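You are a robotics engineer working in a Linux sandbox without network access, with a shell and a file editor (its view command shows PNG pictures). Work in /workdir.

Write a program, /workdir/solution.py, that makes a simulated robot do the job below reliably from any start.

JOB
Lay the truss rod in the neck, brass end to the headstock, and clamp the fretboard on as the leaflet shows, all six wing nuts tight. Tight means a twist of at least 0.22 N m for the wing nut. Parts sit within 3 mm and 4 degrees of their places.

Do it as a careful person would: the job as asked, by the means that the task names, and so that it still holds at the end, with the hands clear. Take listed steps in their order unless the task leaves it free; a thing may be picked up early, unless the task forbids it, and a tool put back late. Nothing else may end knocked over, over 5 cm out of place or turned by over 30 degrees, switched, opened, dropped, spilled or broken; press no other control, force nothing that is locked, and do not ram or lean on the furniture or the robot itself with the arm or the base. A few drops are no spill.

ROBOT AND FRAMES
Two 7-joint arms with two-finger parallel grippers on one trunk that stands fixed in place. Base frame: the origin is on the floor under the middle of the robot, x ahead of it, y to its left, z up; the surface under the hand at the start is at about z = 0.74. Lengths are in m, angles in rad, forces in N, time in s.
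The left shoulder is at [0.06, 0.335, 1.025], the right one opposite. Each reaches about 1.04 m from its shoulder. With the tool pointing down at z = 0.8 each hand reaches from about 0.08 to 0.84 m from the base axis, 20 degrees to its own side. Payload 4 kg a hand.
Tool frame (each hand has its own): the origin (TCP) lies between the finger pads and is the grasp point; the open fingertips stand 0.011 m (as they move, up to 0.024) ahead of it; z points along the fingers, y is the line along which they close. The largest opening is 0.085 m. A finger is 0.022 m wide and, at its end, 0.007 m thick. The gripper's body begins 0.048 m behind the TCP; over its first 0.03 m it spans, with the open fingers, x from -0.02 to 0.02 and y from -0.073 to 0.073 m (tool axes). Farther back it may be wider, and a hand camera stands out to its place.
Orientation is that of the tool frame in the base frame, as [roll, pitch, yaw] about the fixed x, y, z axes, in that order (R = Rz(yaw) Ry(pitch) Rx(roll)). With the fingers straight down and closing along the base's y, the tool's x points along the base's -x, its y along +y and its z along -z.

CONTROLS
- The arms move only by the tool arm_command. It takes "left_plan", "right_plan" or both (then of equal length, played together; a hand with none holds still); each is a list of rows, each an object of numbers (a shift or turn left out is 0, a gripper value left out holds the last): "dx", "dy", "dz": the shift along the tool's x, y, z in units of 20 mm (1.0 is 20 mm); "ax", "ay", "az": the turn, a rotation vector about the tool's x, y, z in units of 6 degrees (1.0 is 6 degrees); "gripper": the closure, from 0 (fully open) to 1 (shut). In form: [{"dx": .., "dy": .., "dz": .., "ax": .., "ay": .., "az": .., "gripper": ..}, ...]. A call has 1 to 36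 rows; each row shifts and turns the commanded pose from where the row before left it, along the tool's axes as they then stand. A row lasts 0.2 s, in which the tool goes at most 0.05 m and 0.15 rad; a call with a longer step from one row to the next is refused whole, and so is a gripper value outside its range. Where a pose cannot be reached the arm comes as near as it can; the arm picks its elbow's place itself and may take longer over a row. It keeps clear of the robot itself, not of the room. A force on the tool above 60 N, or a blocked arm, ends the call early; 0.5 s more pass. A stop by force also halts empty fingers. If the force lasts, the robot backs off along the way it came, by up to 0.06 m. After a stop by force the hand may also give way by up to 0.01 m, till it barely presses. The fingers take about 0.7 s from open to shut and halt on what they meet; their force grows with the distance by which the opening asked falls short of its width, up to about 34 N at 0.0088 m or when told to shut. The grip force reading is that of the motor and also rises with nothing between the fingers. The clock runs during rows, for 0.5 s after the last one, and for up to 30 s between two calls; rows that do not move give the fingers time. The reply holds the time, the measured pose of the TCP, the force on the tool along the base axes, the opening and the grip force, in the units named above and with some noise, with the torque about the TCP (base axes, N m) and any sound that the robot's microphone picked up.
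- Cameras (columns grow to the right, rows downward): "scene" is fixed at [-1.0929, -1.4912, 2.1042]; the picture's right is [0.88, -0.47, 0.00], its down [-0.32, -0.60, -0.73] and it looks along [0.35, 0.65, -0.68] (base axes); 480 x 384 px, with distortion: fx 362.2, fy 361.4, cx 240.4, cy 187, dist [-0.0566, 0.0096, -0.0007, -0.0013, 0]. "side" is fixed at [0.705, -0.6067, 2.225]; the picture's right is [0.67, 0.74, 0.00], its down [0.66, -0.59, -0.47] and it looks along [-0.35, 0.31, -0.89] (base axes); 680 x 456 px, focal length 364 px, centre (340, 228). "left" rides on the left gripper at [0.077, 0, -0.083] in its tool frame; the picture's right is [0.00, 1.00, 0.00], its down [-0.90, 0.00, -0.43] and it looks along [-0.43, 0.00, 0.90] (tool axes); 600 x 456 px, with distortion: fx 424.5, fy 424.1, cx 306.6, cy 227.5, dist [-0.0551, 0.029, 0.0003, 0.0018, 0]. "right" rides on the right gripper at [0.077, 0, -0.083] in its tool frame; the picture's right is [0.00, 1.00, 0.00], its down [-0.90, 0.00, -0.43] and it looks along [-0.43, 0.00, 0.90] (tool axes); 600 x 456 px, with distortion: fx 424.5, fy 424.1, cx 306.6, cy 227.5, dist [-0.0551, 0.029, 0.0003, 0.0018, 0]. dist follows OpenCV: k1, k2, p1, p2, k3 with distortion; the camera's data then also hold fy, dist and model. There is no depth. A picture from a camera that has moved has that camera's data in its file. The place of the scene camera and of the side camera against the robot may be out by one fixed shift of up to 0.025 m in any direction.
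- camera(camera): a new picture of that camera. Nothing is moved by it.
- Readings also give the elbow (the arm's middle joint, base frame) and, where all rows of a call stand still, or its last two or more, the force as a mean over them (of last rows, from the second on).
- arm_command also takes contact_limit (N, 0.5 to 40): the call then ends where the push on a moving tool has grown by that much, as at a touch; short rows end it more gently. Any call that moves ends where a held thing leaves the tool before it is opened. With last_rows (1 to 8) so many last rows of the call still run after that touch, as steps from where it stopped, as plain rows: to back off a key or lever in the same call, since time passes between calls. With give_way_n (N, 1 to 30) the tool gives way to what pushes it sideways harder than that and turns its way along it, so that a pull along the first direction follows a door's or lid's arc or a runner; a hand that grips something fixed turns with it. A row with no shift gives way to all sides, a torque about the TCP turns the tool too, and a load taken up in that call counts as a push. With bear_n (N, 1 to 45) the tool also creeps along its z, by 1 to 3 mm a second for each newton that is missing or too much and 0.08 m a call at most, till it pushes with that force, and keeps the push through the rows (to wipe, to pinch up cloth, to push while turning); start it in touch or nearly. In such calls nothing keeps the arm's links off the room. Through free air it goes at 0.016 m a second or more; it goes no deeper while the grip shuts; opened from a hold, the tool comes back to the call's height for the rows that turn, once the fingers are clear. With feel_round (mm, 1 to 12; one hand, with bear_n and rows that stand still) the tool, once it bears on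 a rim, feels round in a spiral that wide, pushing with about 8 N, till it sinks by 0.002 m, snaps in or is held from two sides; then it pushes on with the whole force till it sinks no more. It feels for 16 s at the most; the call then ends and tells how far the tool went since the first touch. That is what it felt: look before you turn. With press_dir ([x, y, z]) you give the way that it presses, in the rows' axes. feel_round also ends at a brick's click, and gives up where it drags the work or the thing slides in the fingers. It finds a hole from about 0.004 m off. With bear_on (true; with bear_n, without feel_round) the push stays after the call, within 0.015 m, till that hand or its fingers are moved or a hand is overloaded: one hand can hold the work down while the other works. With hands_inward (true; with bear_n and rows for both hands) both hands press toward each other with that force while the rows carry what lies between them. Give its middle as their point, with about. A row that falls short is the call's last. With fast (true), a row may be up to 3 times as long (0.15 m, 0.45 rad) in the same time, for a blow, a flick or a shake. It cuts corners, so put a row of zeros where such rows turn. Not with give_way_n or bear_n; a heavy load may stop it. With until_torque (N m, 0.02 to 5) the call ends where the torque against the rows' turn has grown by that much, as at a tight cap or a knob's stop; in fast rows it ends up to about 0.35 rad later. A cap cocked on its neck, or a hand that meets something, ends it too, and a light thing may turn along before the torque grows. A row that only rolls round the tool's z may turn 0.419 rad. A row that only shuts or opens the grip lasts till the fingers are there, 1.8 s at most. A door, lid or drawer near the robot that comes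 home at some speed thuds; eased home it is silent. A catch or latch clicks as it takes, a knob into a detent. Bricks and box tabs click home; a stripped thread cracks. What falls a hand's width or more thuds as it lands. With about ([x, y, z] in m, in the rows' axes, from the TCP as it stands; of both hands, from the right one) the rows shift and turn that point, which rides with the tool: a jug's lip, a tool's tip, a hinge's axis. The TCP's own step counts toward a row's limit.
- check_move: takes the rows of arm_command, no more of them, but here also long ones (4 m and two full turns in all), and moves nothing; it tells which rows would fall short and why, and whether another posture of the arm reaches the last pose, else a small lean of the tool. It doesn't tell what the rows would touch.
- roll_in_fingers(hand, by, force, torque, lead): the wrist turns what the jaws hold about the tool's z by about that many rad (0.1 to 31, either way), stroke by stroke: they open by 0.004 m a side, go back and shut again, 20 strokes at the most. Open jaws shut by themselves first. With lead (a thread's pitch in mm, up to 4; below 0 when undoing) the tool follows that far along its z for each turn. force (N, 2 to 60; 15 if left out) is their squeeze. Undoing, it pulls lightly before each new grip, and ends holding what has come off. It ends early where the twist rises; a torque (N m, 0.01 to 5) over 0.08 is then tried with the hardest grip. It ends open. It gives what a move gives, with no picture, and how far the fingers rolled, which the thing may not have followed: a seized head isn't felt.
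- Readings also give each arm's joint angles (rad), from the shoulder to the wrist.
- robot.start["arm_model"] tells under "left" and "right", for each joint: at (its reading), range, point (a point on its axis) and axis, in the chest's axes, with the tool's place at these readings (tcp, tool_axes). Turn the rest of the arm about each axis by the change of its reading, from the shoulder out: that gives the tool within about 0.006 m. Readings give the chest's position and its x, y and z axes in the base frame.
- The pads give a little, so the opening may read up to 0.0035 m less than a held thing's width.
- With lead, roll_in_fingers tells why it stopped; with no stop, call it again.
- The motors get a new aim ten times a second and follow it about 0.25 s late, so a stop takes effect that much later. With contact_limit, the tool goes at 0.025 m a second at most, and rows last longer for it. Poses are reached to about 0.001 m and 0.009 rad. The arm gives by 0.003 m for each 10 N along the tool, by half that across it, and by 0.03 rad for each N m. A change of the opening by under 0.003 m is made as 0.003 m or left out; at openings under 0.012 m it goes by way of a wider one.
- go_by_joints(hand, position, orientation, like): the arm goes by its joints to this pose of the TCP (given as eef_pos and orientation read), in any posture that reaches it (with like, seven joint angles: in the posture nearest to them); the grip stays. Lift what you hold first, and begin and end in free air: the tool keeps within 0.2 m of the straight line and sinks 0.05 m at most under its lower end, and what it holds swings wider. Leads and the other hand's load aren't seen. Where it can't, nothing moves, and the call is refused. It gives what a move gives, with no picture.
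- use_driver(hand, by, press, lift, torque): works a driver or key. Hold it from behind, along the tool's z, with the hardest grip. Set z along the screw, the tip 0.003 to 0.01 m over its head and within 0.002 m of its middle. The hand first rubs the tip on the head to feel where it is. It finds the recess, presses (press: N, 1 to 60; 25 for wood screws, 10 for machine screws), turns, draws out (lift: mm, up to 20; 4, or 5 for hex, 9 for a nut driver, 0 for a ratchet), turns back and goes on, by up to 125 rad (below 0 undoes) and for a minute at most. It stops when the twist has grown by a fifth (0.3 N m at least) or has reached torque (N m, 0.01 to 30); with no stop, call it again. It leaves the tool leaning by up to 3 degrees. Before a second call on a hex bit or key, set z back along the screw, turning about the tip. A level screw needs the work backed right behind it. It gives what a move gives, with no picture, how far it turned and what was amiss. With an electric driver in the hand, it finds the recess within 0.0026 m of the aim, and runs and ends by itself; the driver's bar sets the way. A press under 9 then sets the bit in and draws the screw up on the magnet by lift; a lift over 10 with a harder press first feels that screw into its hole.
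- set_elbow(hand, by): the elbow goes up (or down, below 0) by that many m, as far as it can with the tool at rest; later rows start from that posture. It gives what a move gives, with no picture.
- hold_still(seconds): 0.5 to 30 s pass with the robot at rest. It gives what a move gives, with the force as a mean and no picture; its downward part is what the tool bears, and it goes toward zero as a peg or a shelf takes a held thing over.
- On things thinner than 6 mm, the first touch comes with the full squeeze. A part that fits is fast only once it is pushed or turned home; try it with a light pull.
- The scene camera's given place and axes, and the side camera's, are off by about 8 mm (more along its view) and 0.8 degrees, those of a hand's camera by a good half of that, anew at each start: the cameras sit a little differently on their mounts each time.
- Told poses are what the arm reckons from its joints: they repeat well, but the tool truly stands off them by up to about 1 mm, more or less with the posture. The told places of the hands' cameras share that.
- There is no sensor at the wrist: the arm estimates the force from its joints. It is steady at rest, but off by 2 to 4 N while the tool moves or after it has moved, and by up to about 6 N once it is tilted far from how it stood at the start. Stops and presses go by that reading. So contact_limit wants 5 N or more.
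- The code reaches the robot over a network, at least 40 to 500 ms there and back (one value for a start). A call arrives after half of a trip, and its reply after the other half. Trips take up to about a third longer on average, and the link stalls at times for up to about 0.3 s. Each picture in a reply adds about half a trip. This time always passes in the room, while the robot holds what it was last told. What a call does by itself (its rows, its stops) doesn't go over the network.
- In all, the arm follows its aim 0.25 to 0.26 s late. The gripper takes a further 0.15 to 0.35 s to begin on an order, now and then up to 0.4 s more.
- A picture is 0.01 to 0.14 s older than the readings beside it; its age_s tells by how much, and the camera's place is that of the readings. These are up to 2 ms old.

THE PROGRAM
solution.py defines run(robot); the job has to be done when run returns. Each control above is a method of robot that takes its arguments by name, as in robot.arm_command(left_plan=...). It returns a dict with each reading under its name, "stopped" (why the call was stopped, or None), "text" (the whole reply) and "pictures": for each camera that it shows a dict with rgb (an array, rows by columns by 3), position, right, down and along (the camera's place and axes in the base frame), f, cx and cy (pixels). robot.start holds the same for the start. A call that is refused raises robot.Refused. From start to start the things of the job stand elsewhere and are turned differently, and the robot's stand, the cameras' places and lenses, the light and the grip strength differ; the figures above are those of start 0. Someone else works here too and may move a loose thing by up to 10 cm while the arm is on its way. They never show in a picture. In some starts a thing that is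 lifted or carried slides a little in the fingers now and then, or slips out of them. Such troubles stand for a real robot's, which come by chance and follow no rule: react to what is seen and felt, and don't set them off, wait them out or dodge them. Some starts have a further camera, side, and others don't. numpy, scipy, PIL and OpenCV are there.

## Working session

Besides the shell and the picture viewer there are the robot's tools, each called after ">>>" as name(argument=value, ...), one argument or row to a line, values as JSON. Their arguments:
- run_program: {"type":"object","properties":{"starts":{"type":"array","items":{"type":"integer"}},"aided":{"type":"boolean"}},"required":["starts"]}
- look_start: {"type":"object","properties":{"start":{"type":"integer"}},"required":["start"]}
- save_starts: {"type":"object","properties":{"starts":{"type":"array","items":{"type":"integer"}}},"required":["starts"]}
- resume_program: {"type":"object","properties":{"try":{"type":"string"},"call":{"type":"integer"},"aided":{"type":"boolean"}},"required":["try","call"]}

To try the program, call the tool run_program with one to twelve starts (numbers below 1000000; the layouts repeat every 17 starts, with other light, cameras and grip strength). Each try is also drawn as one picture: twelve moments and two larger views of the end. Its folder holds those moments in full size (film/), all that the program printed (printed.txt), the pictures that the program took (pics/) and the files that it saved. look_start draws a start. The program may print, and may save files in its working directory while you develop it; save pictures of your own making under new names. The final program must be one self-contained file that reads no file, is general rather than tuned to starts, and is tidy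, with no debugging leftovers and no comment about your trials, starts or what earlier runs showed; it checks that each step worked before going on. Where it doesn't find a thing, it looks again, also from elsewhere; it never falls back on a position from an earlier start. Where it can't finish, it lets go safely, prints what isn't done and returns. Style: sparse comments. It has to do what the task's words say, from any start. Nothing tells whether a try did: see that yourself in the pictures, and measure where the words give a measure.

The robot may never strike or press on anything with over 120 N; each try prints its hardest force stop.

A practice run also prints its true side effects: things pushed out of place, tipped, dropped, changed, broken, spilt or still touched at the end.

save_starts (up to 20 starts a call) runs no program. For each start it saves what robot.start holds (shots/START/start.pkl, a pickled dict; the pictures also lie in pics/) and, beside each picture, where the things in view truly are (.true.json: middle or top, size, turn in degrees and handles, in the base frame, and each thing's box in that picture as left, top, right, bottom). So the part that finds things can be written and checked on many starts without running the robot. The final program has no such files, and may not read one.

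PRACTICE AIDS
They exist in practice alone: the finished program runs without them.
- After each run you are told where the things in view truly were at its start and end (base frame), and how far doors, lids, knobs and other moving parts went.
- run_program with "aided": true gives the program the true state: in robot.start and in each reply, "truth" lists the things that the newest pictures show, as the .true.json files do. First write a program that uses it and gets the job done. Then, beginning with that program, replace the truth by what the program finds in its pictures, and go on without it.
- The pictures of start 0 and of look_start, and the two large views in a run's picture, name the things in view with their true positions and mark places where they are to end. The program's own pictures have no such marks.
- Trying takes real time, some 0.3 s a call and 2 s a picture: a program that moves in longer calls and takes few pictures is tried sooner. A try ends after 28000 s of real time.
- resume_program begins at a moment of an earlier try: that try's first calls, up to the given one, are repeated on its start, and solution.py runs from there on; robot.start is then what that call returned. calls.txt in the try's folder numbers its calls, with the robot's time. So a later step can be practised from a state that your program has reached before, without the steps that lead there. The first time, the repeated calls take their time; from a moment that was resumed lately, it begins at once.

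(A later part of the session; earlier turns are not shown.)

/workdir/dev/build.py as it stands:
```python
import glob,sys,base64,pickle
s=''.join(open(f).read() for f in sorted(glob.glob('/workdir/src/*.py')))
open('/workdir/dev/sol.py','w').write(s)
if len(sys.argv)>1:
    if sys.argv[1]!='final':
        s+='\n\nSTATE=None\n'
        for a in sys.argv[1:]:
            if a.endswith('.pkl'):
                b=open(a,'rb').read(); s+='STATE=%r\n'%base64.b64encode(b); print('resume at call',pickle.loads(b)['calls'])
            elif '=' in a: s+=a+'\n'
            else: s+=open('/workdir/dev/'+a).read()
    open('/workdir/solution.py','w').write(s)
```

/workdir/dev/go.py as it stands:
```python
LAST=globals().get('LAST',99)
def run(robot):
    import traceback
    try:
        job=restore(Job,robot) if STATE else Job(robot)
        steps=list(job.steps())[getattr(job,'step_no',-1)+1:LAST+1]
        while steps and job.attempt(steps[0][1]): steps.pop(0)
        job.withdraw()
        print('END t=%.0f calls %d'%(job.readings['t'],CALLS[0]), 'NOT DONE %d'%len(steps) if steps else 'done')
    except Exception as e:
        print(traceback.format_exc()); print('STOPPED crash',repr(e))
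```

```bash
cd /workdir; cat src/f_cell*
```

```text
# ---------------------------------------------------------------- the work cell

# Spots that the left hand's camera looks at to cover its half of the bench: x, y, distance and slant.
SURVEYS = [[(690, 300, 530, 0), (380, 300, 530, 0.4)],
           [(400, 130, 430, 0.35), (760, 130, 430, 0.2), (760, 460, 430, 0.2), (400, 460, 430, 0.35)]]


class Cell:
    """The robot and what it knows of the bench."""

    def __init__(self, robot):
        self.robot, self.readings = robot, dict(robot.start)
        self.left, self.right = Arm(self, "left"), Arm(self, "right")
        self.arms = (self.left, self.right)
        self.level, self.bench, self.jig, self.leaflet = 740.0, None, None, []
        self.fixtures, self.things, self.surveys = [], [], itertools.cycle(SURVEYS)

    def call(self, control, **arguments):
        try:
            reply = getattr(self.robot, control)(**arguments)
        except self.robot.Refused as refusal:
            raise Trouble(f"{control} was refused: {refusal}") from refusal
        self.readings.update(reply)
        return reply["stopped"]

    def picture(self, camera):
        return self.robot.camera(camera=camera)["pictures"][camera]

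    def nearest(self, point):
        return min(self.arms, key=lambda arm: norm(point - arm.shoulder))

    def loose(self, part):
        return [thing for thing in self.things if thing.part is part and not thing.fitted]

    def fitted(self, part):
        return [thing for thing in self.things if thing.part is part and thing.fitted]

    def boxes(self, skip=()):
        skip = [*skip, *(arm.load for arm in self.arms)]
        return self.fixtures + [box for thing in self.things if thing not in skip for box in thing.boxes]

    def obstacles(self, arm, skip=()):
        """All that stands in an arm's way, the other hand included."""
        other = self.arms[arm is self.left]
        return Obstacles(self.boxes(skip) + [box.grown(12) for box in other.boxes] + (other.load.boxes if other.load else []))

    def ways(self, arm, goal):
        """Ways to a pose, the lowest first."""
        yield [goal]
        start = arm.aim
        for z, straighten in itertools.product((max(start[2, 3], goal[2, 3]), 850, 905, 950, 1020), range(3)):
            up = arm.raised(straightened(start) if straighten else start, z)
            over = arm.raised(straightened(goal) if straighten > 1 else goal, z)
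            middle = arm.line(up, over, step=10)
            middle = middle[len(middle) // 2]
            yield [up, over, goal]
            for x in (660, 560):
                if middle[0, 3] > x:
                    yield [up, shifted(middle, X * (x - middle[0, 3])), over, goal]

    def way(self, arm, goal, opening=0):
        """The lowest free way to a pose, or None."""
        obstacles, clouds = self.obstacles(arm), arm.clouds(max(arm.opening, opening))
        need = min(14, obstacles.gap(clouds, arm.aim), obstacles.gap(clouds, goal)) - 0.5
        for slack in (0.7, 1.2):
            for way in self.ways(arm, goal):
                poses = arm.route(way, step=15, turn=0.1)
                within = [arm.reaches(pose, slack) for pose in poses]
                if not arm.reaches(arm.aim, slack):
                    within = within[within.index(True):] if any(within[:20]) else within
                if all(within) and all(obstacles.gap(clouds, pose) > need for pose in poses):
                    return way
        return None

    def unwind(self, arm):
        """Bring an arm back into its plain posture, by way of a pose in which shoulder and wrist are nearly straight."""
        place = (633, 335 * arm.side, 1090)
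        way = self.way(arm, frame(place, hand_axes(arm.level_heading(arm.aim), 48 * DEG, 0)))
        if way:
            arm.play(arm.route(way))
        if arm.tool[2, 3] > 980:
            with contextlib.suppress(Trouble):
                arm.take_posture(frame(place, hand_axes(0, 48 * DEG)), PLAIN_POSTURE)

    def approach(self, arm, goals, opening=None):
        """Go to the first of the goals that there is a free way to. Returns whether there was one."""
        long_load = arm.load and arm.load.part.long
        for unwind, options in zip((arm.contorted and not arm.load, not long_load), itertools.tee(goals)):
            barred = []
            for goal in options:
                if len(barred) > 7:
                    break
                if any(norm(difference(goal, other) * (1, 1, 1, 150, 150, 150)) < 60 for other in barred):
                    continue
                if unwind and not barred:
                    self.unwind(arm)
                way = self.way(arm, goal, opening or 0)
                if way and arm.can_follow(arm.route(way)):
                    arm.move(*way, opening=opening, **(dict(step=22, turn=0.06) if long_load else {}))
                    return True
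                barred.append(goal)
        return False

    def travel(self, arm, goal, opening=None):
        if not self.approach(arm, [goal], opening):
            raise Trouble(f"the {arm.name} hand has no free way")

    def park(self, arm):
        rest = frame((430, 560 * arm.side, 990), hand_axes(0.5 * arm.side))
        if norm(arm.aim[:3, 3] - rest[:3, 3]) > 20:
            self.travel(arm, rest)

    def clear_for(self, arm):
        """Take the other hand out of the way, unless it holds something."""
        other = self.arms[arm is self.left]
        if not other.load:
            self.park(other)

    def inspect(self, arm, point, distance=180.0, slants=(0.1,), skip=(), across=np.zeros(3), seen=()):
        """Pictures of a point from different sides, at about these slants, added to those already seen."""
        self.clear_for(arm)
        obstacles, other = self.obstacles(arm), self.arms[arm is self.left]
        blockers = [box for box in self.boxes(skip) if box.distance(point + Z * 8) > 3]
        blockers += [box for box in other.boxes if box.distance(point) > 15]
        poses = [pose for far in (distance, distance + 60, distance + 130)
                 for pose in arm.view_poses(point, far, np.arange(-2.4, 2.5, 0.4), np.arange(-0.45, 1.25, 0.15))]
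        views = list(seen)

        def suits(pose):
            hidden = any(box.hides((pose @ MOUNT)[:3, 3], point[None] + Z * 8, 3)[0] for box in blockers)
            return not hidden and obstacles.gap(hand_clouds(OPEN), pose) > 20

        for slant in slants:
            def cost(pose):
                way = (pose @ MOUNT)[:3, 3] - point
                alike = sum(angle_between(way, view.camera[:3, 3] - point) < 0.5 for view in views)
                effort = 5 * abs(arm.twist(pose) - arm.twist(arm.aim)) + 12 * lean_of(pose)
                astray = abs(angle_between(way, Z) - slant) + 2 * abs(unit(way) @ across)
                return effort + 60 * astray + 0.4 * norm(way) + 100 * alike

            if self.approach(arm, filter(suits, sorted(poses, key=cost)), OPEN):
                views.append(arm.look())
        return views

    def survey(self):
        views, spots = [], next(self.surveys)
        for arm in self.arms:
            self.clear_for(arm)
            for x, y, distance, slant in spots:
                poses = arm.view_poses((x, y * arm.side, self.level), distance, (0,), slant + np.array([0, -0.1, 0.1, -0.2, 0.2]))
                if self.approach(arm, poses, OPEN):
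                    views.append(arm.look())
        if len({view.arm for view in views}) < 2:
            raise Trouble("the bench can't be looked over")
        return views

    def set_up(self):
        """Find the jig and the room around it, and calibrate the hands' cameras on it."""
        self.fixtures = [Box((200, -900, 0), (1100, 900, self.level + 110))]
        for arm in self.arms:
            arm.base, arm.mount = np.eye(4), MOUNT
        views = self.survey()
        for arm in self.arms:
            arm.bench_colour = bench_colour([view for view in views if view.arm is arm], self.level)
        self.jig = find_jig(views, self.level)
        if self.jig is None:
            raise Trouble("the neck in its jig is not to be seen")
        self.calibrate([view for arm in self.arms[::-1] for view in self.calibration_views(arm)])
        self.bench = find_bench(views, self.level)
        leaflet = find_leaflet(views, self.bench)
        self.leaflet = [] if leaflet is None else [box.placed(leaflet) for box in LEAFLET_BOXES]
        wall = Box((self.bench.corners()[-1, 0], -1000, 600), (1300, 1000, 2000))
        self.fixtures = [Box((200, -1000, 600), (1300, 1000, self.level)), wall, *self.leaflet,
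                         *(box.placed(self.jig) for box in JIG_BOXES + STUD_BOXES)]
        self.take_stock(views)
        self.fixtures += [box.placed(thing.pose) for thing in self.loose(FRETBOARD) for box in REST_BOXES]

    def calibration_views(self, arm):
        self.clear_for(arm)
        ends = carry(self.jig, [(-190, 0, 0), (205, 0, 0)])
        spots = [p for p in np.linspace(*ends, 20) if norm((p - arm.shoulder)[:2]) < 630] or [ends[int(arm.side > 0)]]
        outer, inner = (spots[-1], spots[0]) if arm is self.left else (spots[0], spots[-1])
        views = []
        for target, distance, twist, slant in ((outer, 200, 1.7, 0.45), (inner, 230, 1.2, 0.2), (inner, 200, 0, 0),
                                               (outer, 330, 0, 0.45), (outer, 200, -0.6, 0.1), (outer, 220, -1.8, 0.45)):
            poses = arm.view_poses(target, distance, (twist, twist / 2), (slant, 0.2, 0))
            if self.approach(arm, (shifted(pose, Z * max(0, self.level + 150 - pose[2, 3])) for pose in poses)):
                views.append(arm.look())
        return views

    def calibrate(self, views):
        """Fit the cameras' mounts, the arms' places and the jig to pictures of the neck and of the fingers."""
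        for _ in range(3):
            fits = [(view, *refine([view], NECK, search([view], NECK, self.jig, (24, 16, 0, 0, 0, 0.026)), (5, 5, 5, 0.01, 0.01, 0.02)))
                    for view in views]
            changes = [difference(pose, self.jig) for _, pose, share in fits if share > 0.7] or [np.zeros(6)]
            self.jig = nudged(self.jig, np.median(changes, 0) * (1, 1, 0, 0, 0, 1))
            if len(changes) == len(views):
                break
        first, middle = self.jig, frame(self.jig[:3, 3])
        spread = 2 * [5, 5, 5, 0.01, 0.01, 0.01, 0.4, 0.4, 0.4, 0.001, 0.001, 0.001] + [10, 10, 0.3, 2e-4, 2e-4, 0.03]

        def apply(x):
            for arm, own in zip(self.arms, x[:24].reshape(2, 12)):
                arm.mount, arm.base = nudged(MOUNT, own[:6]), nudged(middle, own[6:]) @ inv(middle)
            self.jig = nudged(first, x[24:])

        def misses(x):
            apply(x)
            return np.concatenate([t.misses(self.jig) for t in neck] + [t.misses(None) for t in fingers])

        neck = [trace for view, pose, share in fits if share > 0.7 for trace in traces([view], NECK, pose, 2)]
        fingers, x = [], np.zeros(30)
        for scale, reach in ((3, 5), (1.2, 3), (0.7, 2), (0.5, 2)):
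            if min(sum(trace.view.arm is arm for trace in neck) for arm in self.arms) < 3:
                raise Trouble("the neck is not seen clearly")
            x = solve(misses, np.concatenate([t.weight for t in neck] + [0.3 * t.weight for t in fingers]), spread, scale, x, 2)
            apply(x)
            neck, fingers = traces(views, NECK, self.jig, reach), traces(views, FINGERS, None, 3 * reach)
        if agreement(neck, self.jig) < 0.7:
            raise Trouble("the cameras' pictures of the neck do not agree")
        self.level = self.jig[2, 3] - NECK_TOP

    def take_stock(self, views):
        """Find all loose things anew. A flat part that isn't found stays listed where it was last seen."""
        before, self.things = self.things, [thing for thing in self.things if thing.fitted]
        for part, count, likeness, outline, heights in LOOKS:
            hidden = self.leaflet + [box for thing in self.fitted(part) for box in thing.boxes]
            count -= len(self.fitted(part))
            maps = (Map(views, self.level + height, hidden, self.bench) for height in heights)
            found = find_flat(views, maps, part, likeness, outline, heading(self.jig), count) if count else []
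            missed = [thing.pose for thing in before if thing.part is part and not thing.fitted
                      and all(norm(thing.pose[:2, 3] - pose[:2, 3]) > 20 for pose in found)]
            self.things += [Thing(part, pose) for pose in (found + missed)[:count]]
        hidden = self.leaflet + [box.grown(6).placed(self.jig) for box in STUD_BOXES]
        if len(self.fitted(PIN)) < 2:
            self.things += [Thing(PIN, board.pose @ frame(top)) for board in self.loose(BOARD) for top in BOARD_PINS]
        hidden += [box.grown(2) for thing in self.things if thing.fitted or thing.part in (ROD, PIN) for box in thing.boxes]
        for part, count, likeness, height, areas in ((NUT, 6, steel_like, 11, (100, 900)), (PIN, 2, brass_like, 3, (50, 260))):
            if len(self.fitted(part)) < count:
                points = find_patches(views, likeness, self.level + height, areas, hidden, self.bench)
                self.things += [Thing(part, frame(point - part.cloud.mean(0)), vague=True) for point in points]
```

```bash
cd /workdir; cat src/g_handle*
```

```text
# ---------------------------------------------------------------- taking and setting down

Grip = namedtuple("Grip", "cost pinch pose in_hand opening")
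Plan = namedtuple("Plan", "cost arm grip hover goal")
HOVER = 45.0


def lined_up(in_hand, pinch):
    """How a thing lies in the hand once the jaws have centred it and turned it into line."""
    axis = in_hand[:3, :3] @ pinch.axis
    axes = swing(axis, Y * np.sign(axis[1])) @ in_hand[:3, :3]
    return frame(carry(in_hand, pinch.point) * (1, 0, 1) - axes @ pinch.point, axes)


def grips(thing, pinches, level):
    """Ways to take a thing. With a skew or a roll the jaws turn it into line as they close."""
    part = thing.part
    for pinch in pinches:
        point, axis = carry(thing.pose, pinch.point), thing.pose[:3, :3] @ pinch.axis
        if abs(axis[2]) > pinch.slope or pinch.grazes and point[2] - level > pinch.depths[0] + 3:
            continue
        for flip, lean, roll in itertools.product((1, -1), part.leans, part.rolls):
            y = flip * unit(axis * (1, 1, 0))
            axes = rot(np.cross(y, Z) * roll) @ rot(y * lean) @ np.c_[np.cross(Z, y), y, -Z]
            for (rank, depth), skew, shift in itertools.product(enumerate(pinch.depths), both_ways(pinch.skews), pinch.shifts):
                # The more the fingers lean and the less deep they go, the nearer to their lower corner they hold.
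                spare = max(depth - 2.2 / np.cos(lean), 0) / max(abs(axes[2, 0]), 1e-6)
                inset = 0 if pinch.grazes else min(11 * (1 - abs(lean) / (65 * DEG)), spare)
                pad = np.array([np.copysign(11 - inset, -axes[2, 0]), 0, fingertip(pinch.width)])
                place = point - axes @ pad - Z * (depth - abs(axes[2, 0]) * inset) + np.cross(Z, y) * shift
                touches = (point + np.outer((1, -1), axis) * pinch.width / 2 - place) @ axes
                if np.abs(touches[:, 0]).max() > 9 or touches[:, 2].max() > pad[2] - 2:
                    continue
                turned = frame(point, rot(Z * skew)) @ frame(place - point, axes)
                cost = pinch.cost + 0.4 * rank + abs(lean) + 3 * abs(skew) + 4 * abs(roll) + 2 * abs(axis[2]) + abs(shift) / 8
                opening = (pinch.width + 22 * abs(np.sin(skew))) / np.cos(skew) + part.spare
                yield Grip(cost, pinch, turned, lined_up(inv(frame(place, axes)) @ thing.pose, pinch), min(opening, OPEN))


def rough_pinches(nut):
    """Wherever level jaws would close on a nut from two opposite sides, however it lies."""
    cloud = carry(nut.pose, NUT_POINTS)
    floor, pinches = cloud[:, 2].min(), []
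    cloud = cloud[cloud[:, 2] > floor + 3]
    for yaw in range(0, 180, 12):
        axis = rot(Z * yaw * DEG) @ X
        along = cloud @ axis
        pairs = itertools.product(cloud[along < along.min() + 1], cloud[along > along.max() - 1])
        a, b = min(pairs, key=lambda pair: norm(np.cross(pair[1] - pair[0], axis)) - 2 * min(pair[0][2], pair[1][2], floor + 8))
        askew, point = norm(np.cross(b - a, axis)), np.r_[(a + b)[:2] / 2, min(a[2], b[2])]
        depths = {min(depth, point[2] - floor - 1.3) for depth in (7, 4.5, 3)}
        if askew < 14 and max(depths) > 3.2:
            pinches.append(Pinch(carry(inv(nut.pose), point), axis @ nut.pose[:3, :3], np.ptp(along),
                                 sorted(depths, reverse=True), 0.3 + askew / 15, play=np.ptp(along) - 8,
                                 shifts=(0, -7, 7) if askew < 5 else (0,)))
    return pinches


def tilt_of(pose):
    return angle_between(pose[:3, 2], Z)


class Handler(Cell):
    def plan(self, thing, goals, pinches=None, arms=None, lean=63 * DEG, start=None):
        """The easiest grip that takes a thing from where it lies, or from start, to one of the goals."""
        others, thing = self.boxes([thing]), thing if start is None else Thing(thing.part, start)
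        around, with_it = Obstacles(others), Obstacles(others + thing.boxes)
        options = [(grip.cost + arm.strain(grip.pose), arm, grip) for grip in grips(thing, pinches or thing.part.pinches, self.level)
                   if any(angle_between(goal[:3, :3] @ grip.in_hand[2, :3], -Z) < lean for goal in goals[:2])
                   for arm in arms or self.arms if arm.reaches(grip.pose)]
        plans = []
        for cost, arm, grip in sorted(options, key=lambda option: option[0]):
            if len(plans) > 10 or plans and cost > min(plan.cost for plan in plans):
                break
            wide, shut = hand_clouds(round(grip.opening)), hand_clouds(round(grip.pinch.width))
            if around.gap(shut, grip.pose, 1) < 0.9 or with_it.gap(wide, grip.pose, 1) < 0.9:
                continue
            ways = [way for way in (-grip.pose[:3, 2] * HOVER, Z * HOVER) if arm.reaches(shifted(grip.pose, way), 0.6)
                    and all(with_it.gap(wide, shifted(grip.pose, way * k / 8), 2) > min(0.9 * k, 1.9) for k in range(1, 9))]
            ends = [(arm.strain(tool) + lean_of(tool) + 0.1 * norm(goal[:3, 3] - goals[0][:3, 3]) / 100, tool, goal)
                    for goal in goals for tool in [goal @ inv(grip.in_hand)]
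                    if ways and lean_of(tool) < lean and arm.reaches(tool) and arm.reaches(shifted(tool, Z * HOVER))]
            for more, tool, goal in sorted(ends, key=lambda end: end[0])[:12]:
                if around.gap(hand_clouds(round(grip.pinch.width + 7)), tool, 1) > 0.9:
                    tight = sum(6 - around.gap(wide, shifted(pose, Z * 5), 6) for pose in (grip.pose, tool))
                    plans.append(Plan(cost + more + 0.15 * tight, arm, grip, shifted(grip.pose, ways[0]), goal))
                    break
        return min(plans, key=lambda plan: plan.cost, default=None)

    def cover(self, thing):
        """What may hide some of a thing."""
        return [box.grown(-1.5) for box in self.boxes([thing])[1:]]

    def floors(self, thing):
        """The heights on which a small thing may rest."""
        tops = [box.corners()[:, 2].max() for box in self.boxes([thing]) if above(box.grown(15), thing.middle)]
        return np.unique(np.round([top for top in tops if top < self.level + 95], 1))

    def locate(self, thing):
        """Look at a thing from near by. Returns whether it is there."""
        part, point, cover = thing.part, thing.middle, self.cover(thing)
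        arm, distance, skip = self.nearest(point), 400 if part.long else 180, [thing, *self.loose(BOARD)]
        views = self.inspect(arm, point, distance, (0, 0.6) if thing.vague or part is NUT else (0.55, 0.55) if part is PIN else (0.1,), skip)
        if not views:
            return False
        if part is NUT:
            pose, share = fit_nut(views, point, self.floors(thing), self.leaflet)
            if 0 < share < 0.65:
                views = self.inspect(arm, Thing(part, pose).middle, distance, (0.5,), skip, seen=views)
                pose, share = fit_nut(views, Thing(part, pose).middle, self.floors(thing), self.leaflet)
        elif thing.vague:
            pose, share = fit_lying_pin(views, point, self.floors(thing), self.leaflet)
        else:
            pose, share = fit_flat(views, part, thing.pose, 6, 6, 2 * DEG, cover)
            if share < max(part.proof + 0.1, 0.65):
                views = self.inspect(arm, point, distance, (0.7,), skip, seen=views)
                pose, share = best(fit_askew(views, part, way, cover) for way in either_way(thing.pose))
        twins = [other for other in self.loose(part) if other is not thing
                 and norm(other.middle - Thing(part, pose).middle) < (22 if other.vague else 6)]
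        if share < part.proof - 0.05 or not all(other.vague for other in twins):
            return False
        thing.pose, thing.vague = pose, False
        self.things = [other for other in self.things if other not in twins]
        return True

    def find(self, thing):
        if not self.locate(thing):
            raise Trouble(f"the {thing.part.name} is not where it was")

    def take(self, thing, plan):
        arm, grip, part = plan.arm, plan.grip, thing.part
        self.clear_for(arm)
        self.travel(arm, plan.hover, opening=grip.opening)
        views, cover, middle = [arm.look()], self.cover(thing), frame(thing.middle)
        starts = thing.pose, search(views, part.edges, thing.pose, (4, 4, 0, 0, 0, 0), cover, middle)
        pose, share = best((refine(views, part.edges, start, (1, 1, 0.3, 0, 0, 0.02), cover, (6, 3, 2), middle) for start in starts), 0.15)
        if share < 0.35:
            raise Trouble(f"the {part.name} has moved")
        target, thing.pose = pose @ inv(thing.pose) @ grip.pose, pose
        near = shifted(target, (plan.hover - grip.pose)[:3, 3] * 0.2)
        if arm.play(arm.route([near], step=15) + arm.line(near, target, step=4), contact_limit=14):
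            arm.move(plan.hover)
            raise Trouble(f"the fingers met something on their way to the {part.name}")
        if grip.pinch.grazes:
            arm.feel(-Z * 6, step=0.5)
        arm.jaws(0)
        if not grip.pinch.width - grip.pinch.play < arm.opening < grip.pinch.width + 4:
            width = arm.opening
            arm.jaws(grip.opening)
            arm.move(plan.hover)
            raise Trouble(f"the jaws closed to {width:.0f} mm on the {part.name}")
        arm.load, arm.in_hand = thing, lined_up(inv(arm.tool) @ target @ grip.in_hand, grip.pinch)
        arm.origin = arm.tool @ arm.in_hand
        arm.move(shifted(arm.aim, Z * HOVER), step=15)

    def fit_load(self, arm, views):
        thing, part = arm.load, arm.load.part
        hidden = arm.boxes[:2] + [box.placed(self.jig) for box in STUD_BOXES]
        pads, turn = arm.tool @ frame(Z * (fingertip(arm.opening) - 4)), min(14 / norm(part.cloud).max(), 0.4)
        starts = (thing.pose, search(views, part.edges, thing.pose, (9, 0, 9, 0, turn, 0), hidden, pads))
        return best((refine(views, part.edges, start, (2, 0.3, 2, 0.003, turn / 2, 0.004), hidden, about=pads) for start in starts), 0.05)

    def measure(self, arm, closely=False):
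        """Find how a load lies in the hand. The other hand looks as well if it is long or has slid. Returns how far it has."""
        thing, part, other = arm.load, arm.load.part, self.arms[arm is self.left]
        views = [arm.look()]
        if part.long:
            end = carry(thing.pose, X * 190 * np.sign(-arm.side * thing.pose[1, 0]))
            views += self.inspect(other, end, 170, (0.75, 0), [thing])
        else:
            pose, share = self.fit_load(arm, views)
            if share > 0.45 and part.apart(pose, thing.pose) < 2.2 and not closely:
                return 0
            views += self.inspect(other, thing.middle, 200, (0.9,), [thing], arm.tool[:3, 0])
        pose, share = self.fit_load(arm, views)
        if share < 0.35:
            raise Trouble(f"the {part.name} is not seen in the hand")
        slid = part.apart(pose, thing.pose)
        thing.pose, arm.in_hand = pose, inv(arm.tool) @ pose
        return slid

    def lower(self, arm, goal, entry):
        """Lower a load over pins or into a hole that it meets at the height entry. Returns whether it went down."""
        part, tool = arm.load.part, goal @ inv(arm.in_hand)
        floor = carry(goal, part.cloud)[:, 2].min()
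        short = max(0, floor + 1 - carry(tool, hand_clouds(round(arm.opening))[0])[:, 2].min())
        arm.move(shifted(tool, Z * (entry + 3)), step=5)
        if part.long:
            arm.square_up(shifted(tool, Z * (entry + 3)))
        arm.slide([-Z * 2, -Z * 4, *(rot(Z * 1.25 * k) @ X * 0.9 - Z * (4 + 0.25 * k) for k in range(10)), -Z * 6.5])
        arm.feel(-Z * max(entry - 2.5 - short, 1), 8)
        for width in (2, 4):
            if arm.tool[2, 3] - tool[2, 3] > short + 0.25 * entry:
                arm.feel_round(width)
        if arm.tool[2, 3] - tool[2, 3] > short + 0.25 * entry:
            return False
        # A long part that rests on one pin tips in the fingers with hardly any force.
        return not part.long or part.apart(self.fit_load(arm, [arm.look()])[0], goal) < entry - 2

    def let_go(self, arm):
        arm.jaws(min(arm.opening + 9, OPEN))
        arm.load = None
        arm.move(shifted(arm.aim, Z * HOVER), step=20)

    def set_down(self, arm, goal):
        tool = goal @ inv(arm.in_hand)
        self.travel(arm, shifted(tool, Z * 30))
        if arm.load.part is PIN and abs(goal[2, 2]) > 0.9:
            self.lower(arm, goal, 11)
        else:
            arm.move(shifted(tool, Z * 12), step=12)
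            arm.feel(-Z * 16)
        self.let_go(arm)

    def resting(self, thing, lie=np.eye(4), count=3):
        """Poses of a thing, lying that way, at the clearest places on the bench between the robot and the jig."""
        around = Obstacles(self.boxes([thing])[1:])
        spots = np.array([(self.jig[0, 3] - x, y, self.level) for x in range(120, 221, 20) for y in range(-300, 301, 25)])
        gaps = around.distances(spots + Z * 5).min(0)
        cost = np.abs(spots[:, 1]) / 150 + np.abs(spots[:, 0] - 390) / 150 + 3 * np.maximum(1 - gaps / 90, 0)
        chosen = []
        for spot in spots[np.argsort(cost)]:
            if all(norm(spot - other) > 70 for other in chosen):
                chosen.append(spot)
        lie = shifted(lie, Z * (1.5 - carry(lie, thing.part.cloud)[:, 2].min()))
        poses = [flat(*spot, yaw * DEG) @ lie for spot in chosen[:count] for yaw in range(0, 360, 30)]
        return [pose for pose in poses if around.gap([thing.part.cloud], pose) > 6]

    def plan_aside(self, thing):
        """Plan to set a thing down in front of the jig. A nut is stood up, or laid so that this can be done next."""
        if thing.part is PIN:
            return self.plan(thing, self.resting(thing, frame(X * 15, rot(Y * np.pi / 2))))
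        upright = self.resting(thing)
        plan = self.plan(thing, upright)
        if plan or thing.part is not NUT:
            return plan
        lying = self.resting(thing, frame(Y * 10, rot(X * np.pi / 2)), 2)
        rolled = flat(0, 0, 0, 20 * DEG)
        later = [(plan.cost, k) for k, pose in enumerate(lying)
                 for plan in [self.plan(thing, upright, BY_TIPS[1:], start=shifted(pose, -Z * 1.5) @ rolled)] if plan]
        turned = frame(Z * 10, rot(Z * np.pi)) @ frame(-Z * 10)
        # One that stands on its wings is set down aslant, so that it comes to lie.
        as_it_is = frame(axes=thing.pose[:3, :3] @ rot(X * 30 * DEG * (tilt_of(thing.pose) > 160 * DEG)))
        choices = [[lying[k], lying[k] @ turned] for _, k in sorted(later)[:4]] + [self.resting(thing, as_it_is)]
        pinches = NUT.pinches + rough_pinches(thing)
        return next(filter(None, (self.plan(thing, goals, pinches) for goals in choices)), None)

    def plan_push(self, thing):
        """Poses that push a thing to a clearer and nearer place with shut fingers, or None."""
        others, middle, hand = self.boxes([thing]), thing.middle, hand_clouds(0)
        around, walls, with_it = Obstacles(others), Obstacles(others[1:]), Obstacles(others + thing.boxes)
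        arm, cloud = self.nearest(middle), carry(thing.pose, thing.part.cloud)
        ways = [rot(Z * yaw * DEG) @ X * far for yaw in range(0, 360, 15) for far in (20, 45)]
        ways = [way for way in ways if all(around.gap([cloud], frame(way * k / 4 + Z * 2)) > -k / 2 for k in range(1, 5))]
        ways.sort(key=lambda way: max((middle + way)[0] - 740, 0) / 2 - min(walls.distances(middle + way[None]).min(), 70))
        leans = [(0, 0), *itertools.product((20, 35, 50), (0, -30, 30))]
        for way, (lean, aside), twist, rise in itertools.product(ways, leans, range(-120, 121, 30), (2, 7, 11)):
            axes = hand_axes(arm.bearing(middle) + twist * DEG, lean * DEG, arm.bearing(middle) + aside * DEG)
            tips = hand[0] @ axes.T
            tips = tips[tips[:, 2] < tips[:, 2].min() + 10]
            behind = np.max((middle - cloud) @ unit(way)) + np.max((tips - tips.mean(0)) @ unit(way))
            place = np.r_[(middle - tips.mean(0))[:2], cloud[:, 2].min() + rise - tips[:, 2].min()]
            start, end = frame(place - unit(way) * (behind + 4), axes), frame(place - unit(way) * (behind - 5) + way, axes)
            if not all(arm.reaches(shifted(pose, Z * z)) for pose in (start, end) for z in (0, HOVER)):
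                continue
            if all(with_it.gap(hand, shifted(start, Z * HOVER * k / 6), 2) > 1.2 for k in range(7)) \
                    and all(around.gap(hand, pose, 2) > 1.2 for pose in arm.line(start, end, step=8) + [shifted(end, Z * 20)]):
                return start, end
        return None

    def push_clear(self, thing):
        """Returns whether there was a way to push a small thing out of a tight spot."""
        arm, poses = self.nearest(thing.middle), thing.part in (NUT, PIN) and self.plan_push(thing)
        if poses:
            start, end = poses
            self.clear_for(arm)
            self.travel(arm, shifted(start, Z * HOVER), opening=0)
            if not arm.play(arm.route([start], step=5), contact_limit=8):
                arm.play(arm.route([end], step=4), contact_limit=8)
            arm.move(shifted(arm.aim, unit((start - end)[:3, 3]) * 3), shifted(arm.aim, Z * HOVER), step=15)
            thing.pose, thing.vague = shifted(thing.pose, (end - start)[:3, 3] * 0.7), True
        return bool(poses)

    def neighbours(self, thing, within):
        """The loose things near a thing that may be set aside, the nearest first."""
        cloud = carry(thing.pose, thing.part.cloud)
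        gaps = {other: Obstacles(other.boxes).distances(cloud).min() for other in self.things
                if other is not thing and not other.fitted and other.part not in (BOARD, PIN)}
        return sorted((other for other in gaps if gaps[other] < within), key=gaps.get)

    def prepare(self, thing, make_plan):
        """Make a plan to take a thing. If there is none, it is set down in a better place, or its neighbours are."""
        for _ in range(7):
            self.find(thing)
            for other in self.neighbours(thing, 25):
                if other.vague and other in self.things and not self.locate(other):
                    self.things.remove(other)
            on_top = [other for other in self.neighbours(thing, 2) if other.middle[2] > thing.middle[2] + 8]
            plan = None if on_top else make_plan()
            if plan:
                return plan
            in_the_way = on_top or [thing, *self.neighbours(thing, 25)]
            if not any(self.set_aside(other, other is not thing) for other in in_the_way) and not self.push_clear(thing):
                break
        raise Trouble(f"the {thing.part.name} can't be taken where it lies")

    def set_aside(self, thing, look):
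        if look:
            self.find(thing)
        plan = self.plan_aside(thing)
        if plan:
            self.take(thing, plan)
            self.set_down(plan.arm, plan.goal)
        return bool(plan)

    def unload(self, arm):
        """Put back what a hand holds, and take the hand up and away from it."""
        if arm.load:
            arm.jaws(0)
        if arm.load and arm.opening > 2 and arm.feel(Z * 20, 15, 2) > 10:
            self.set_down(arm, arm.origin)
        elif arm.tool[2, 3] < self.level + 180:
            self.let_go(arm)
        arm.load = None
```

```bash
cd /workdir; cat src/h_job*
```

```text
# ---------------------------------------------------------------- the job

# A nut counts as tight at this twist (N m; the reading is rough), or where its wings pry the jaws this far open.
TIGHT, PRIED = 0.7, 17.6


class Job(Handler):
    def __init__(self, robot):
        super().__init__(robot)
        self.tried, self.offered = [], None

    def on_neck(self, x, y, z, pitch=0.0, yaw=0.0):
        return self.jig @ frame((x, y, z), rot(Z * yaw) @ rot(Y * pitch))

    def choose(self, part, place):
        """The loose part that lies nearest to a place, of those that have been tried least often."""
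        def rank(thing):
            return sum(kind is part and norm(thing.middle - spot) < 20 for kind, spot in self.tried), norm(thing.middle - place)

        thing = min(self.loose(part), key=rank, default=None)
        if thing is None:
            raise Trouble(f"no loose {part.name} is to be seen")
        self.tried.append((part, thing.middle))
        return thing

    def fetch(self, part, goals, height, drop=1.5):
        """Take a part and hold it at that height over the goal that suits best. The fingers stop short by drop."""
        goals = [shifted(self.jig @ goal, Z * drop) for goal in goals]
        thing = self.choose(part, goals[0][:3, 3])
        plan = self.prepare(thing, lambda: self.plan(thing, goals))
        self.take(thing, plan)
        goal = shifted(plan.goal, -Z * drop)
        self.travel(plan.arm, shifted(goal, Z * height) @ inv(plan.arm.in_hand))
        self.offered = thing, goal
        return plan.arm, goal

    def put(self, part, goals, entry, drop=1.5):
        """Put a part onto its pins or into its hole, which it meets at the height entry over its goal."""
        arm, goal = self.fetch(part, goals, entry + 10, drop)
        for again in range(3):
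            self.measure(arm, again)
            if self.lower(arm, goal, entry):
                return self.leave(arm, goal)
            arm.move(shifted(goal, Z * (entry + 10)) @ inv(arm.in_hand), step=5)
        raise Trouble(f"the {part.name} does not go down")

    def leave(self, arm, goal):
        thing = arm.load
        self.let_go(arm)
        if not self.seated(thing, goal, 0.6):
            raise Trouble(f"the {thing.part.name} does not lie in its place")

    def seated(self, thing, goal, slant):
        """Look from the side whether a thing lies in its place."""
        part, point, thing.pose = thing.part, goal[:3, 3], goal
        views = self.inspect(self.nearest(point), point, 380 if part.long else 200, (slant,), [thing], self.jig[:3, 0] * part.long)
        hidden = [box.placed(self.jig) for box in STUD_BOXES] + [box.placed(shifted(self.jig, -Z * 3.5)) for box in JIG_BOXES]
        pose, share = refine(views, part.edges, goal, (1, 0.5, 3, 0.002, 0.01, 0.003), hidden)
        off = carry(pose, part.cloud) - carry(goal, part.cloud)
        thing.fitted = share > 0.4 and norm(off[:, :2]).max() < 3 and -5 < off[:, 2].min() and off[:, 2].max() < 3
        return thing.fitted

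    def lay_rod(self):
        arm, goal = self.fetch(ROD, [frame(X * np.mean(CHANNEL[:2]))], 24, 9)
        self.measure(arm)

        def tool(x, z, pitch):
            return self.on_neck(CHANNEL[0] + x, 0, z, -pitch * DEG) @ frame((212.5, 0, 9)) @ inv(arm.in_hand)

        arm.move(tool(5, 3, 1.5), step=5)
        arm.square_up(tool(5, 3, 1.5))
        along, across = self.jig[:3, :2].T
        arm.slide([across * y - Z * z for y, z in ((0, 2), (0, 4), (1, 5), (0, 5), (-1, 5), (-1, 6), (0, 6), (0, 7))])
        arm.slide([-along * x for x in (2, 4, 5, 6)])
        arm.play([shifted(tool(-0.5, -4, pitch), across * y)
                  for pitch, y in zip(np.linspace(1.4, 0.2, 12), itertools.cycle((0, 0.8, 0, -0.8)))], contact_limit=10)
        arm.feel(-Z * 2.5)
        self.leave(arm, goal)

    def start_nut(self, stud):
        """Stand a nut up, put it on a stud and turn it till it has taken the thread."""
        top = carry(self.jig, stud)
        arm, nut = self.nearest(top), self.choose(NUT, top)
        goals = [self.on_neck(*stud, yaw=yaw * DEG) for yaw in range(0, 360, 30)]
        self.take(nut, self.prepare(nut, lambda: tilt_of(nut.pose) < 0.1 and self.plan(nut, goals, [BY_HUB], [arm], DEG)))
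        axes = hand_axes(arm.bearing(top) + 2.55)
        tool = frame(top - axes @ arm.in_hand[:3, 3], axes)
        self.travel(arm, shifted(tool, Z * 15))
        if self.measure(arm) > 2.5:
            raise Trouble("a wing nut has slid in the fingers")
        self.clear_for(arm)
        arm.move(frame(top + Z * 3 - axes @ arm.in_hand[:3, 3], axes), step=5)
        arm.feel(-Z * 9, 8)
        if nut.pose[2, 3] - top[2] > -2:
            arm.feel_round(2)
        first = heading(arm.tool)
        arm.play(arm.turning(5.1, 0.3, nut.pose[:3, 3]), bear_n=6)
        height, turned = nut.pose[2, 3], (first - heading(arm.tool)) % (2 * np.pi)
        arm.slide([Z * z for z in (1, 2, 3, 4, 4)])
        if nut.pose[2, 3] > height + 2:
            raise Trouble("a wing nut does not take the thread")
        arm.slide([-Z * 2.5] * 2)
        arm.load, nut.fitted = None, True
        nut.pose = flat(*top[:2], top[2] - LEAD_IN - PITCH * turned / (2 * np.pi), heading(nut.pose))
        return nut

    def nut_on(self, stud):
        return next((nut for nut in self.fitted(NUT) if norm(nut.middle - carry(self.jig, stud)) < 25), None)

    def review(self, nut):
        """Look whether a nut is still on its stud, and how it stands there."""
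        views = self.inspect(self.nearest(nut.middle), nut.middle, 180, (0, 0.6), [nut])
        starts = [flat(*nut.pose[:2, 3], self.jig[2, 3] + BAR_TOP + z, yaw * DEG) for z in (1, 4, 7) for yaw in range(0, 180, 12)]
        pose, share = best(refine(views, NUT_EDGES, start, (1, 1, 2, 0, 0, 0.1)) for start in starts)
        if share > 0.5:
            nut.pose = pose
        elif views:
            self.things.remove(nut)

    def stroke(self, nut, pace):
        """Take a nut on its stud by the hub and turn it by up to half a turn. Returns whether it is tight."""
        arm, seat = self.nearest(nut.middle), self.jig[2, 3] + BAR_TOP
        bearing = arm.bearing(nut.middle)
        ahead = 1.0 + wrap(heading(nut.pose) - bearing - 1.0, np.pi)
        tool = frame(carry(nut.pose, Z * (2.5 + fingertip(BY_HUB.width))), hand_axes(bearing + ahead))
        if norm(arm.aim[:3, 3] - tool[:3, 3]) > 6:
            self.clear_for(arm)
            self.travel(arm, shifted(tool, Z * 25), opening=50)
            arm.move(tool, step=8)
        poses = [arm.aim, *arm.turning(-arm.side * (arm.twist(arm.aim) - arm.twist(tool))), tool]
        arm.play([*poses, tool], [50] * len(poses) + [0])
        if not 12 < arm.opening < 30:
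            self.release(nut)
            self.review(nut)
            raise Trouble("the jaws do not get hold of a wing nut on its stud")
        idle = max(arm.torque, 0)

        def turned():
            return wrap(heading(tool) - heading(arm.tool) - 2) + 2

        def tight():
            return arm.torque > idle + TIGHT or arm.opening > PRIED

        if not tight() and arm.play(arm.turning(min(np.pi, ahead + 2.4), pace), until_torque=0.5):
            for _ in range(12):
                if tight() or turned() > ahead + 2.5:
                    break
                arm.play(arm.turning(0.045))
        height = max(nut.pose[2, 3] - PITCH * turned() / (2 * np.pi), seat)
        nut.pose = flat(*nut.pose[:2, 3], height, heading(arm.tool) + 0.47 * tight())
        return tight()

    def release(self, nut):
        arm = self.nearest(nut.middle)
        arm.jaws(50)
        arm.move(shifted(arm.aim, Z * 25))

    def run_down(self, stud):
        """Screw a nut down till it is just clear of its bar, so that the bar stays level."""
        nut = self.nut_on(stud) or self.start_nut(stud)
        for _ in range(14):
            if nut.pose[2, 3] < self.jig[2, 3] + BAR_TOP + PITCH or self.stroke(nut, 0.39):
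                break
        self.release(nut)

    def tighten(self, stud):
        if not self.nut_on(stud):
            self.run_down(stud)
        nut = self.nut_on(stud)
        tight = any(self.stroke(nut, 0.09) for _ in range(12))
        self.release(nut)
        if not tight:
            raise Trouble("a wing nut does not get tight")

    def steps(self):
        step = functools.partial

        def places(point, yaws):
            return [flat(*point, yaw * DEG) for yaw in yaws]

        yield "finding the jig and the parts", self.set_up
        yield "laying the truss rod", self.lay_rod
        for hole in PIN_HOLES:
            goals = [goal @ end for goal in places(hole + Z * PIN_TOP, range(0, 360, 15)) for end in (np.eye(4), PIN_FLIP)]
            yield "setting the locating pins", step(self.put, PIN, goals, 30 - PIN_TOP)
        yield "laying the fretboard", step(self.put, FRETBOARD, places(Z * 6, [0]), PIN_TOP, 8)
        yield "laying the caul", step(self.put, CAUL, places(Z * 30, [0, 180]), PIN_TOP - 6)
        for x in STUDS[::2, 0]:
            yield "laying the clamp bars", step(self.put, BAR, places((x, 0, BAR_TOP), [90, -90]), STUD_TOP - 30)
        for stud in STUDS:
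            yield "screwing on the wing nuts", step(self.run_down, stud)
        for stud in STUDS[[3, 2, 1, 0, 5, 4, 3, 2, 1, 0]]:
            yield "tightening the wing nuts", step(self.tighten, stud)

    def recover(self):
        """Empty the hands and look again. Returns whether the part that was let go last lies in its place after all."""
        offered, self.offered = not (self.left.load or self.right.load) and self.offered, None
        for arm in self.arms:
            self.unload(arm)
        if offered and self.seated(*offered, 0.3):
            return True
        if self.bench:
            self.take_stock(self.survey())
        return False

    def attempt(self, step, tries=8):
        """Returns whether the step got done."""
        self.offered = None
        for again in range(tries):
            try:
                if not (again and self.recover()):
                    step()
                return True
            except (Trouble, ValueError) as trouble:
                print(f"Setback: {trouble}.")
        return False

    def withdraw(self):
        for arm in self.arms:
            with contextlib.suppress(Trouble):
                self.unload(arm)
            with contextlib.suppress(Trouble):
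                if arm.load:
                    arm.feel(Z * (self.level - arm.tool[2, 3]), 8, 4)
                    self.let_go(arm)
                self.park(arm)


def run(robot):
    job = Job(robot)
    steps = list(job.steps())
    while steps and job.attempt(steps[0][1]):
        steps.pop(0)
    job.withdraw()
    print(f"Not done: {', '.join(dict.fromkeys(name for name, _ in steps))}." if steps else "Done.")
```

```bash
cd /workdir; python3 dev/build.py rec.py go.py; python3 -c "import ast;ast.parse(open('solution.py').read())"; df -h . | tail -1; du -sh runs
```

```text
/dev/vda        252G  7.4G   74G  10% /
5.9G	runs
```

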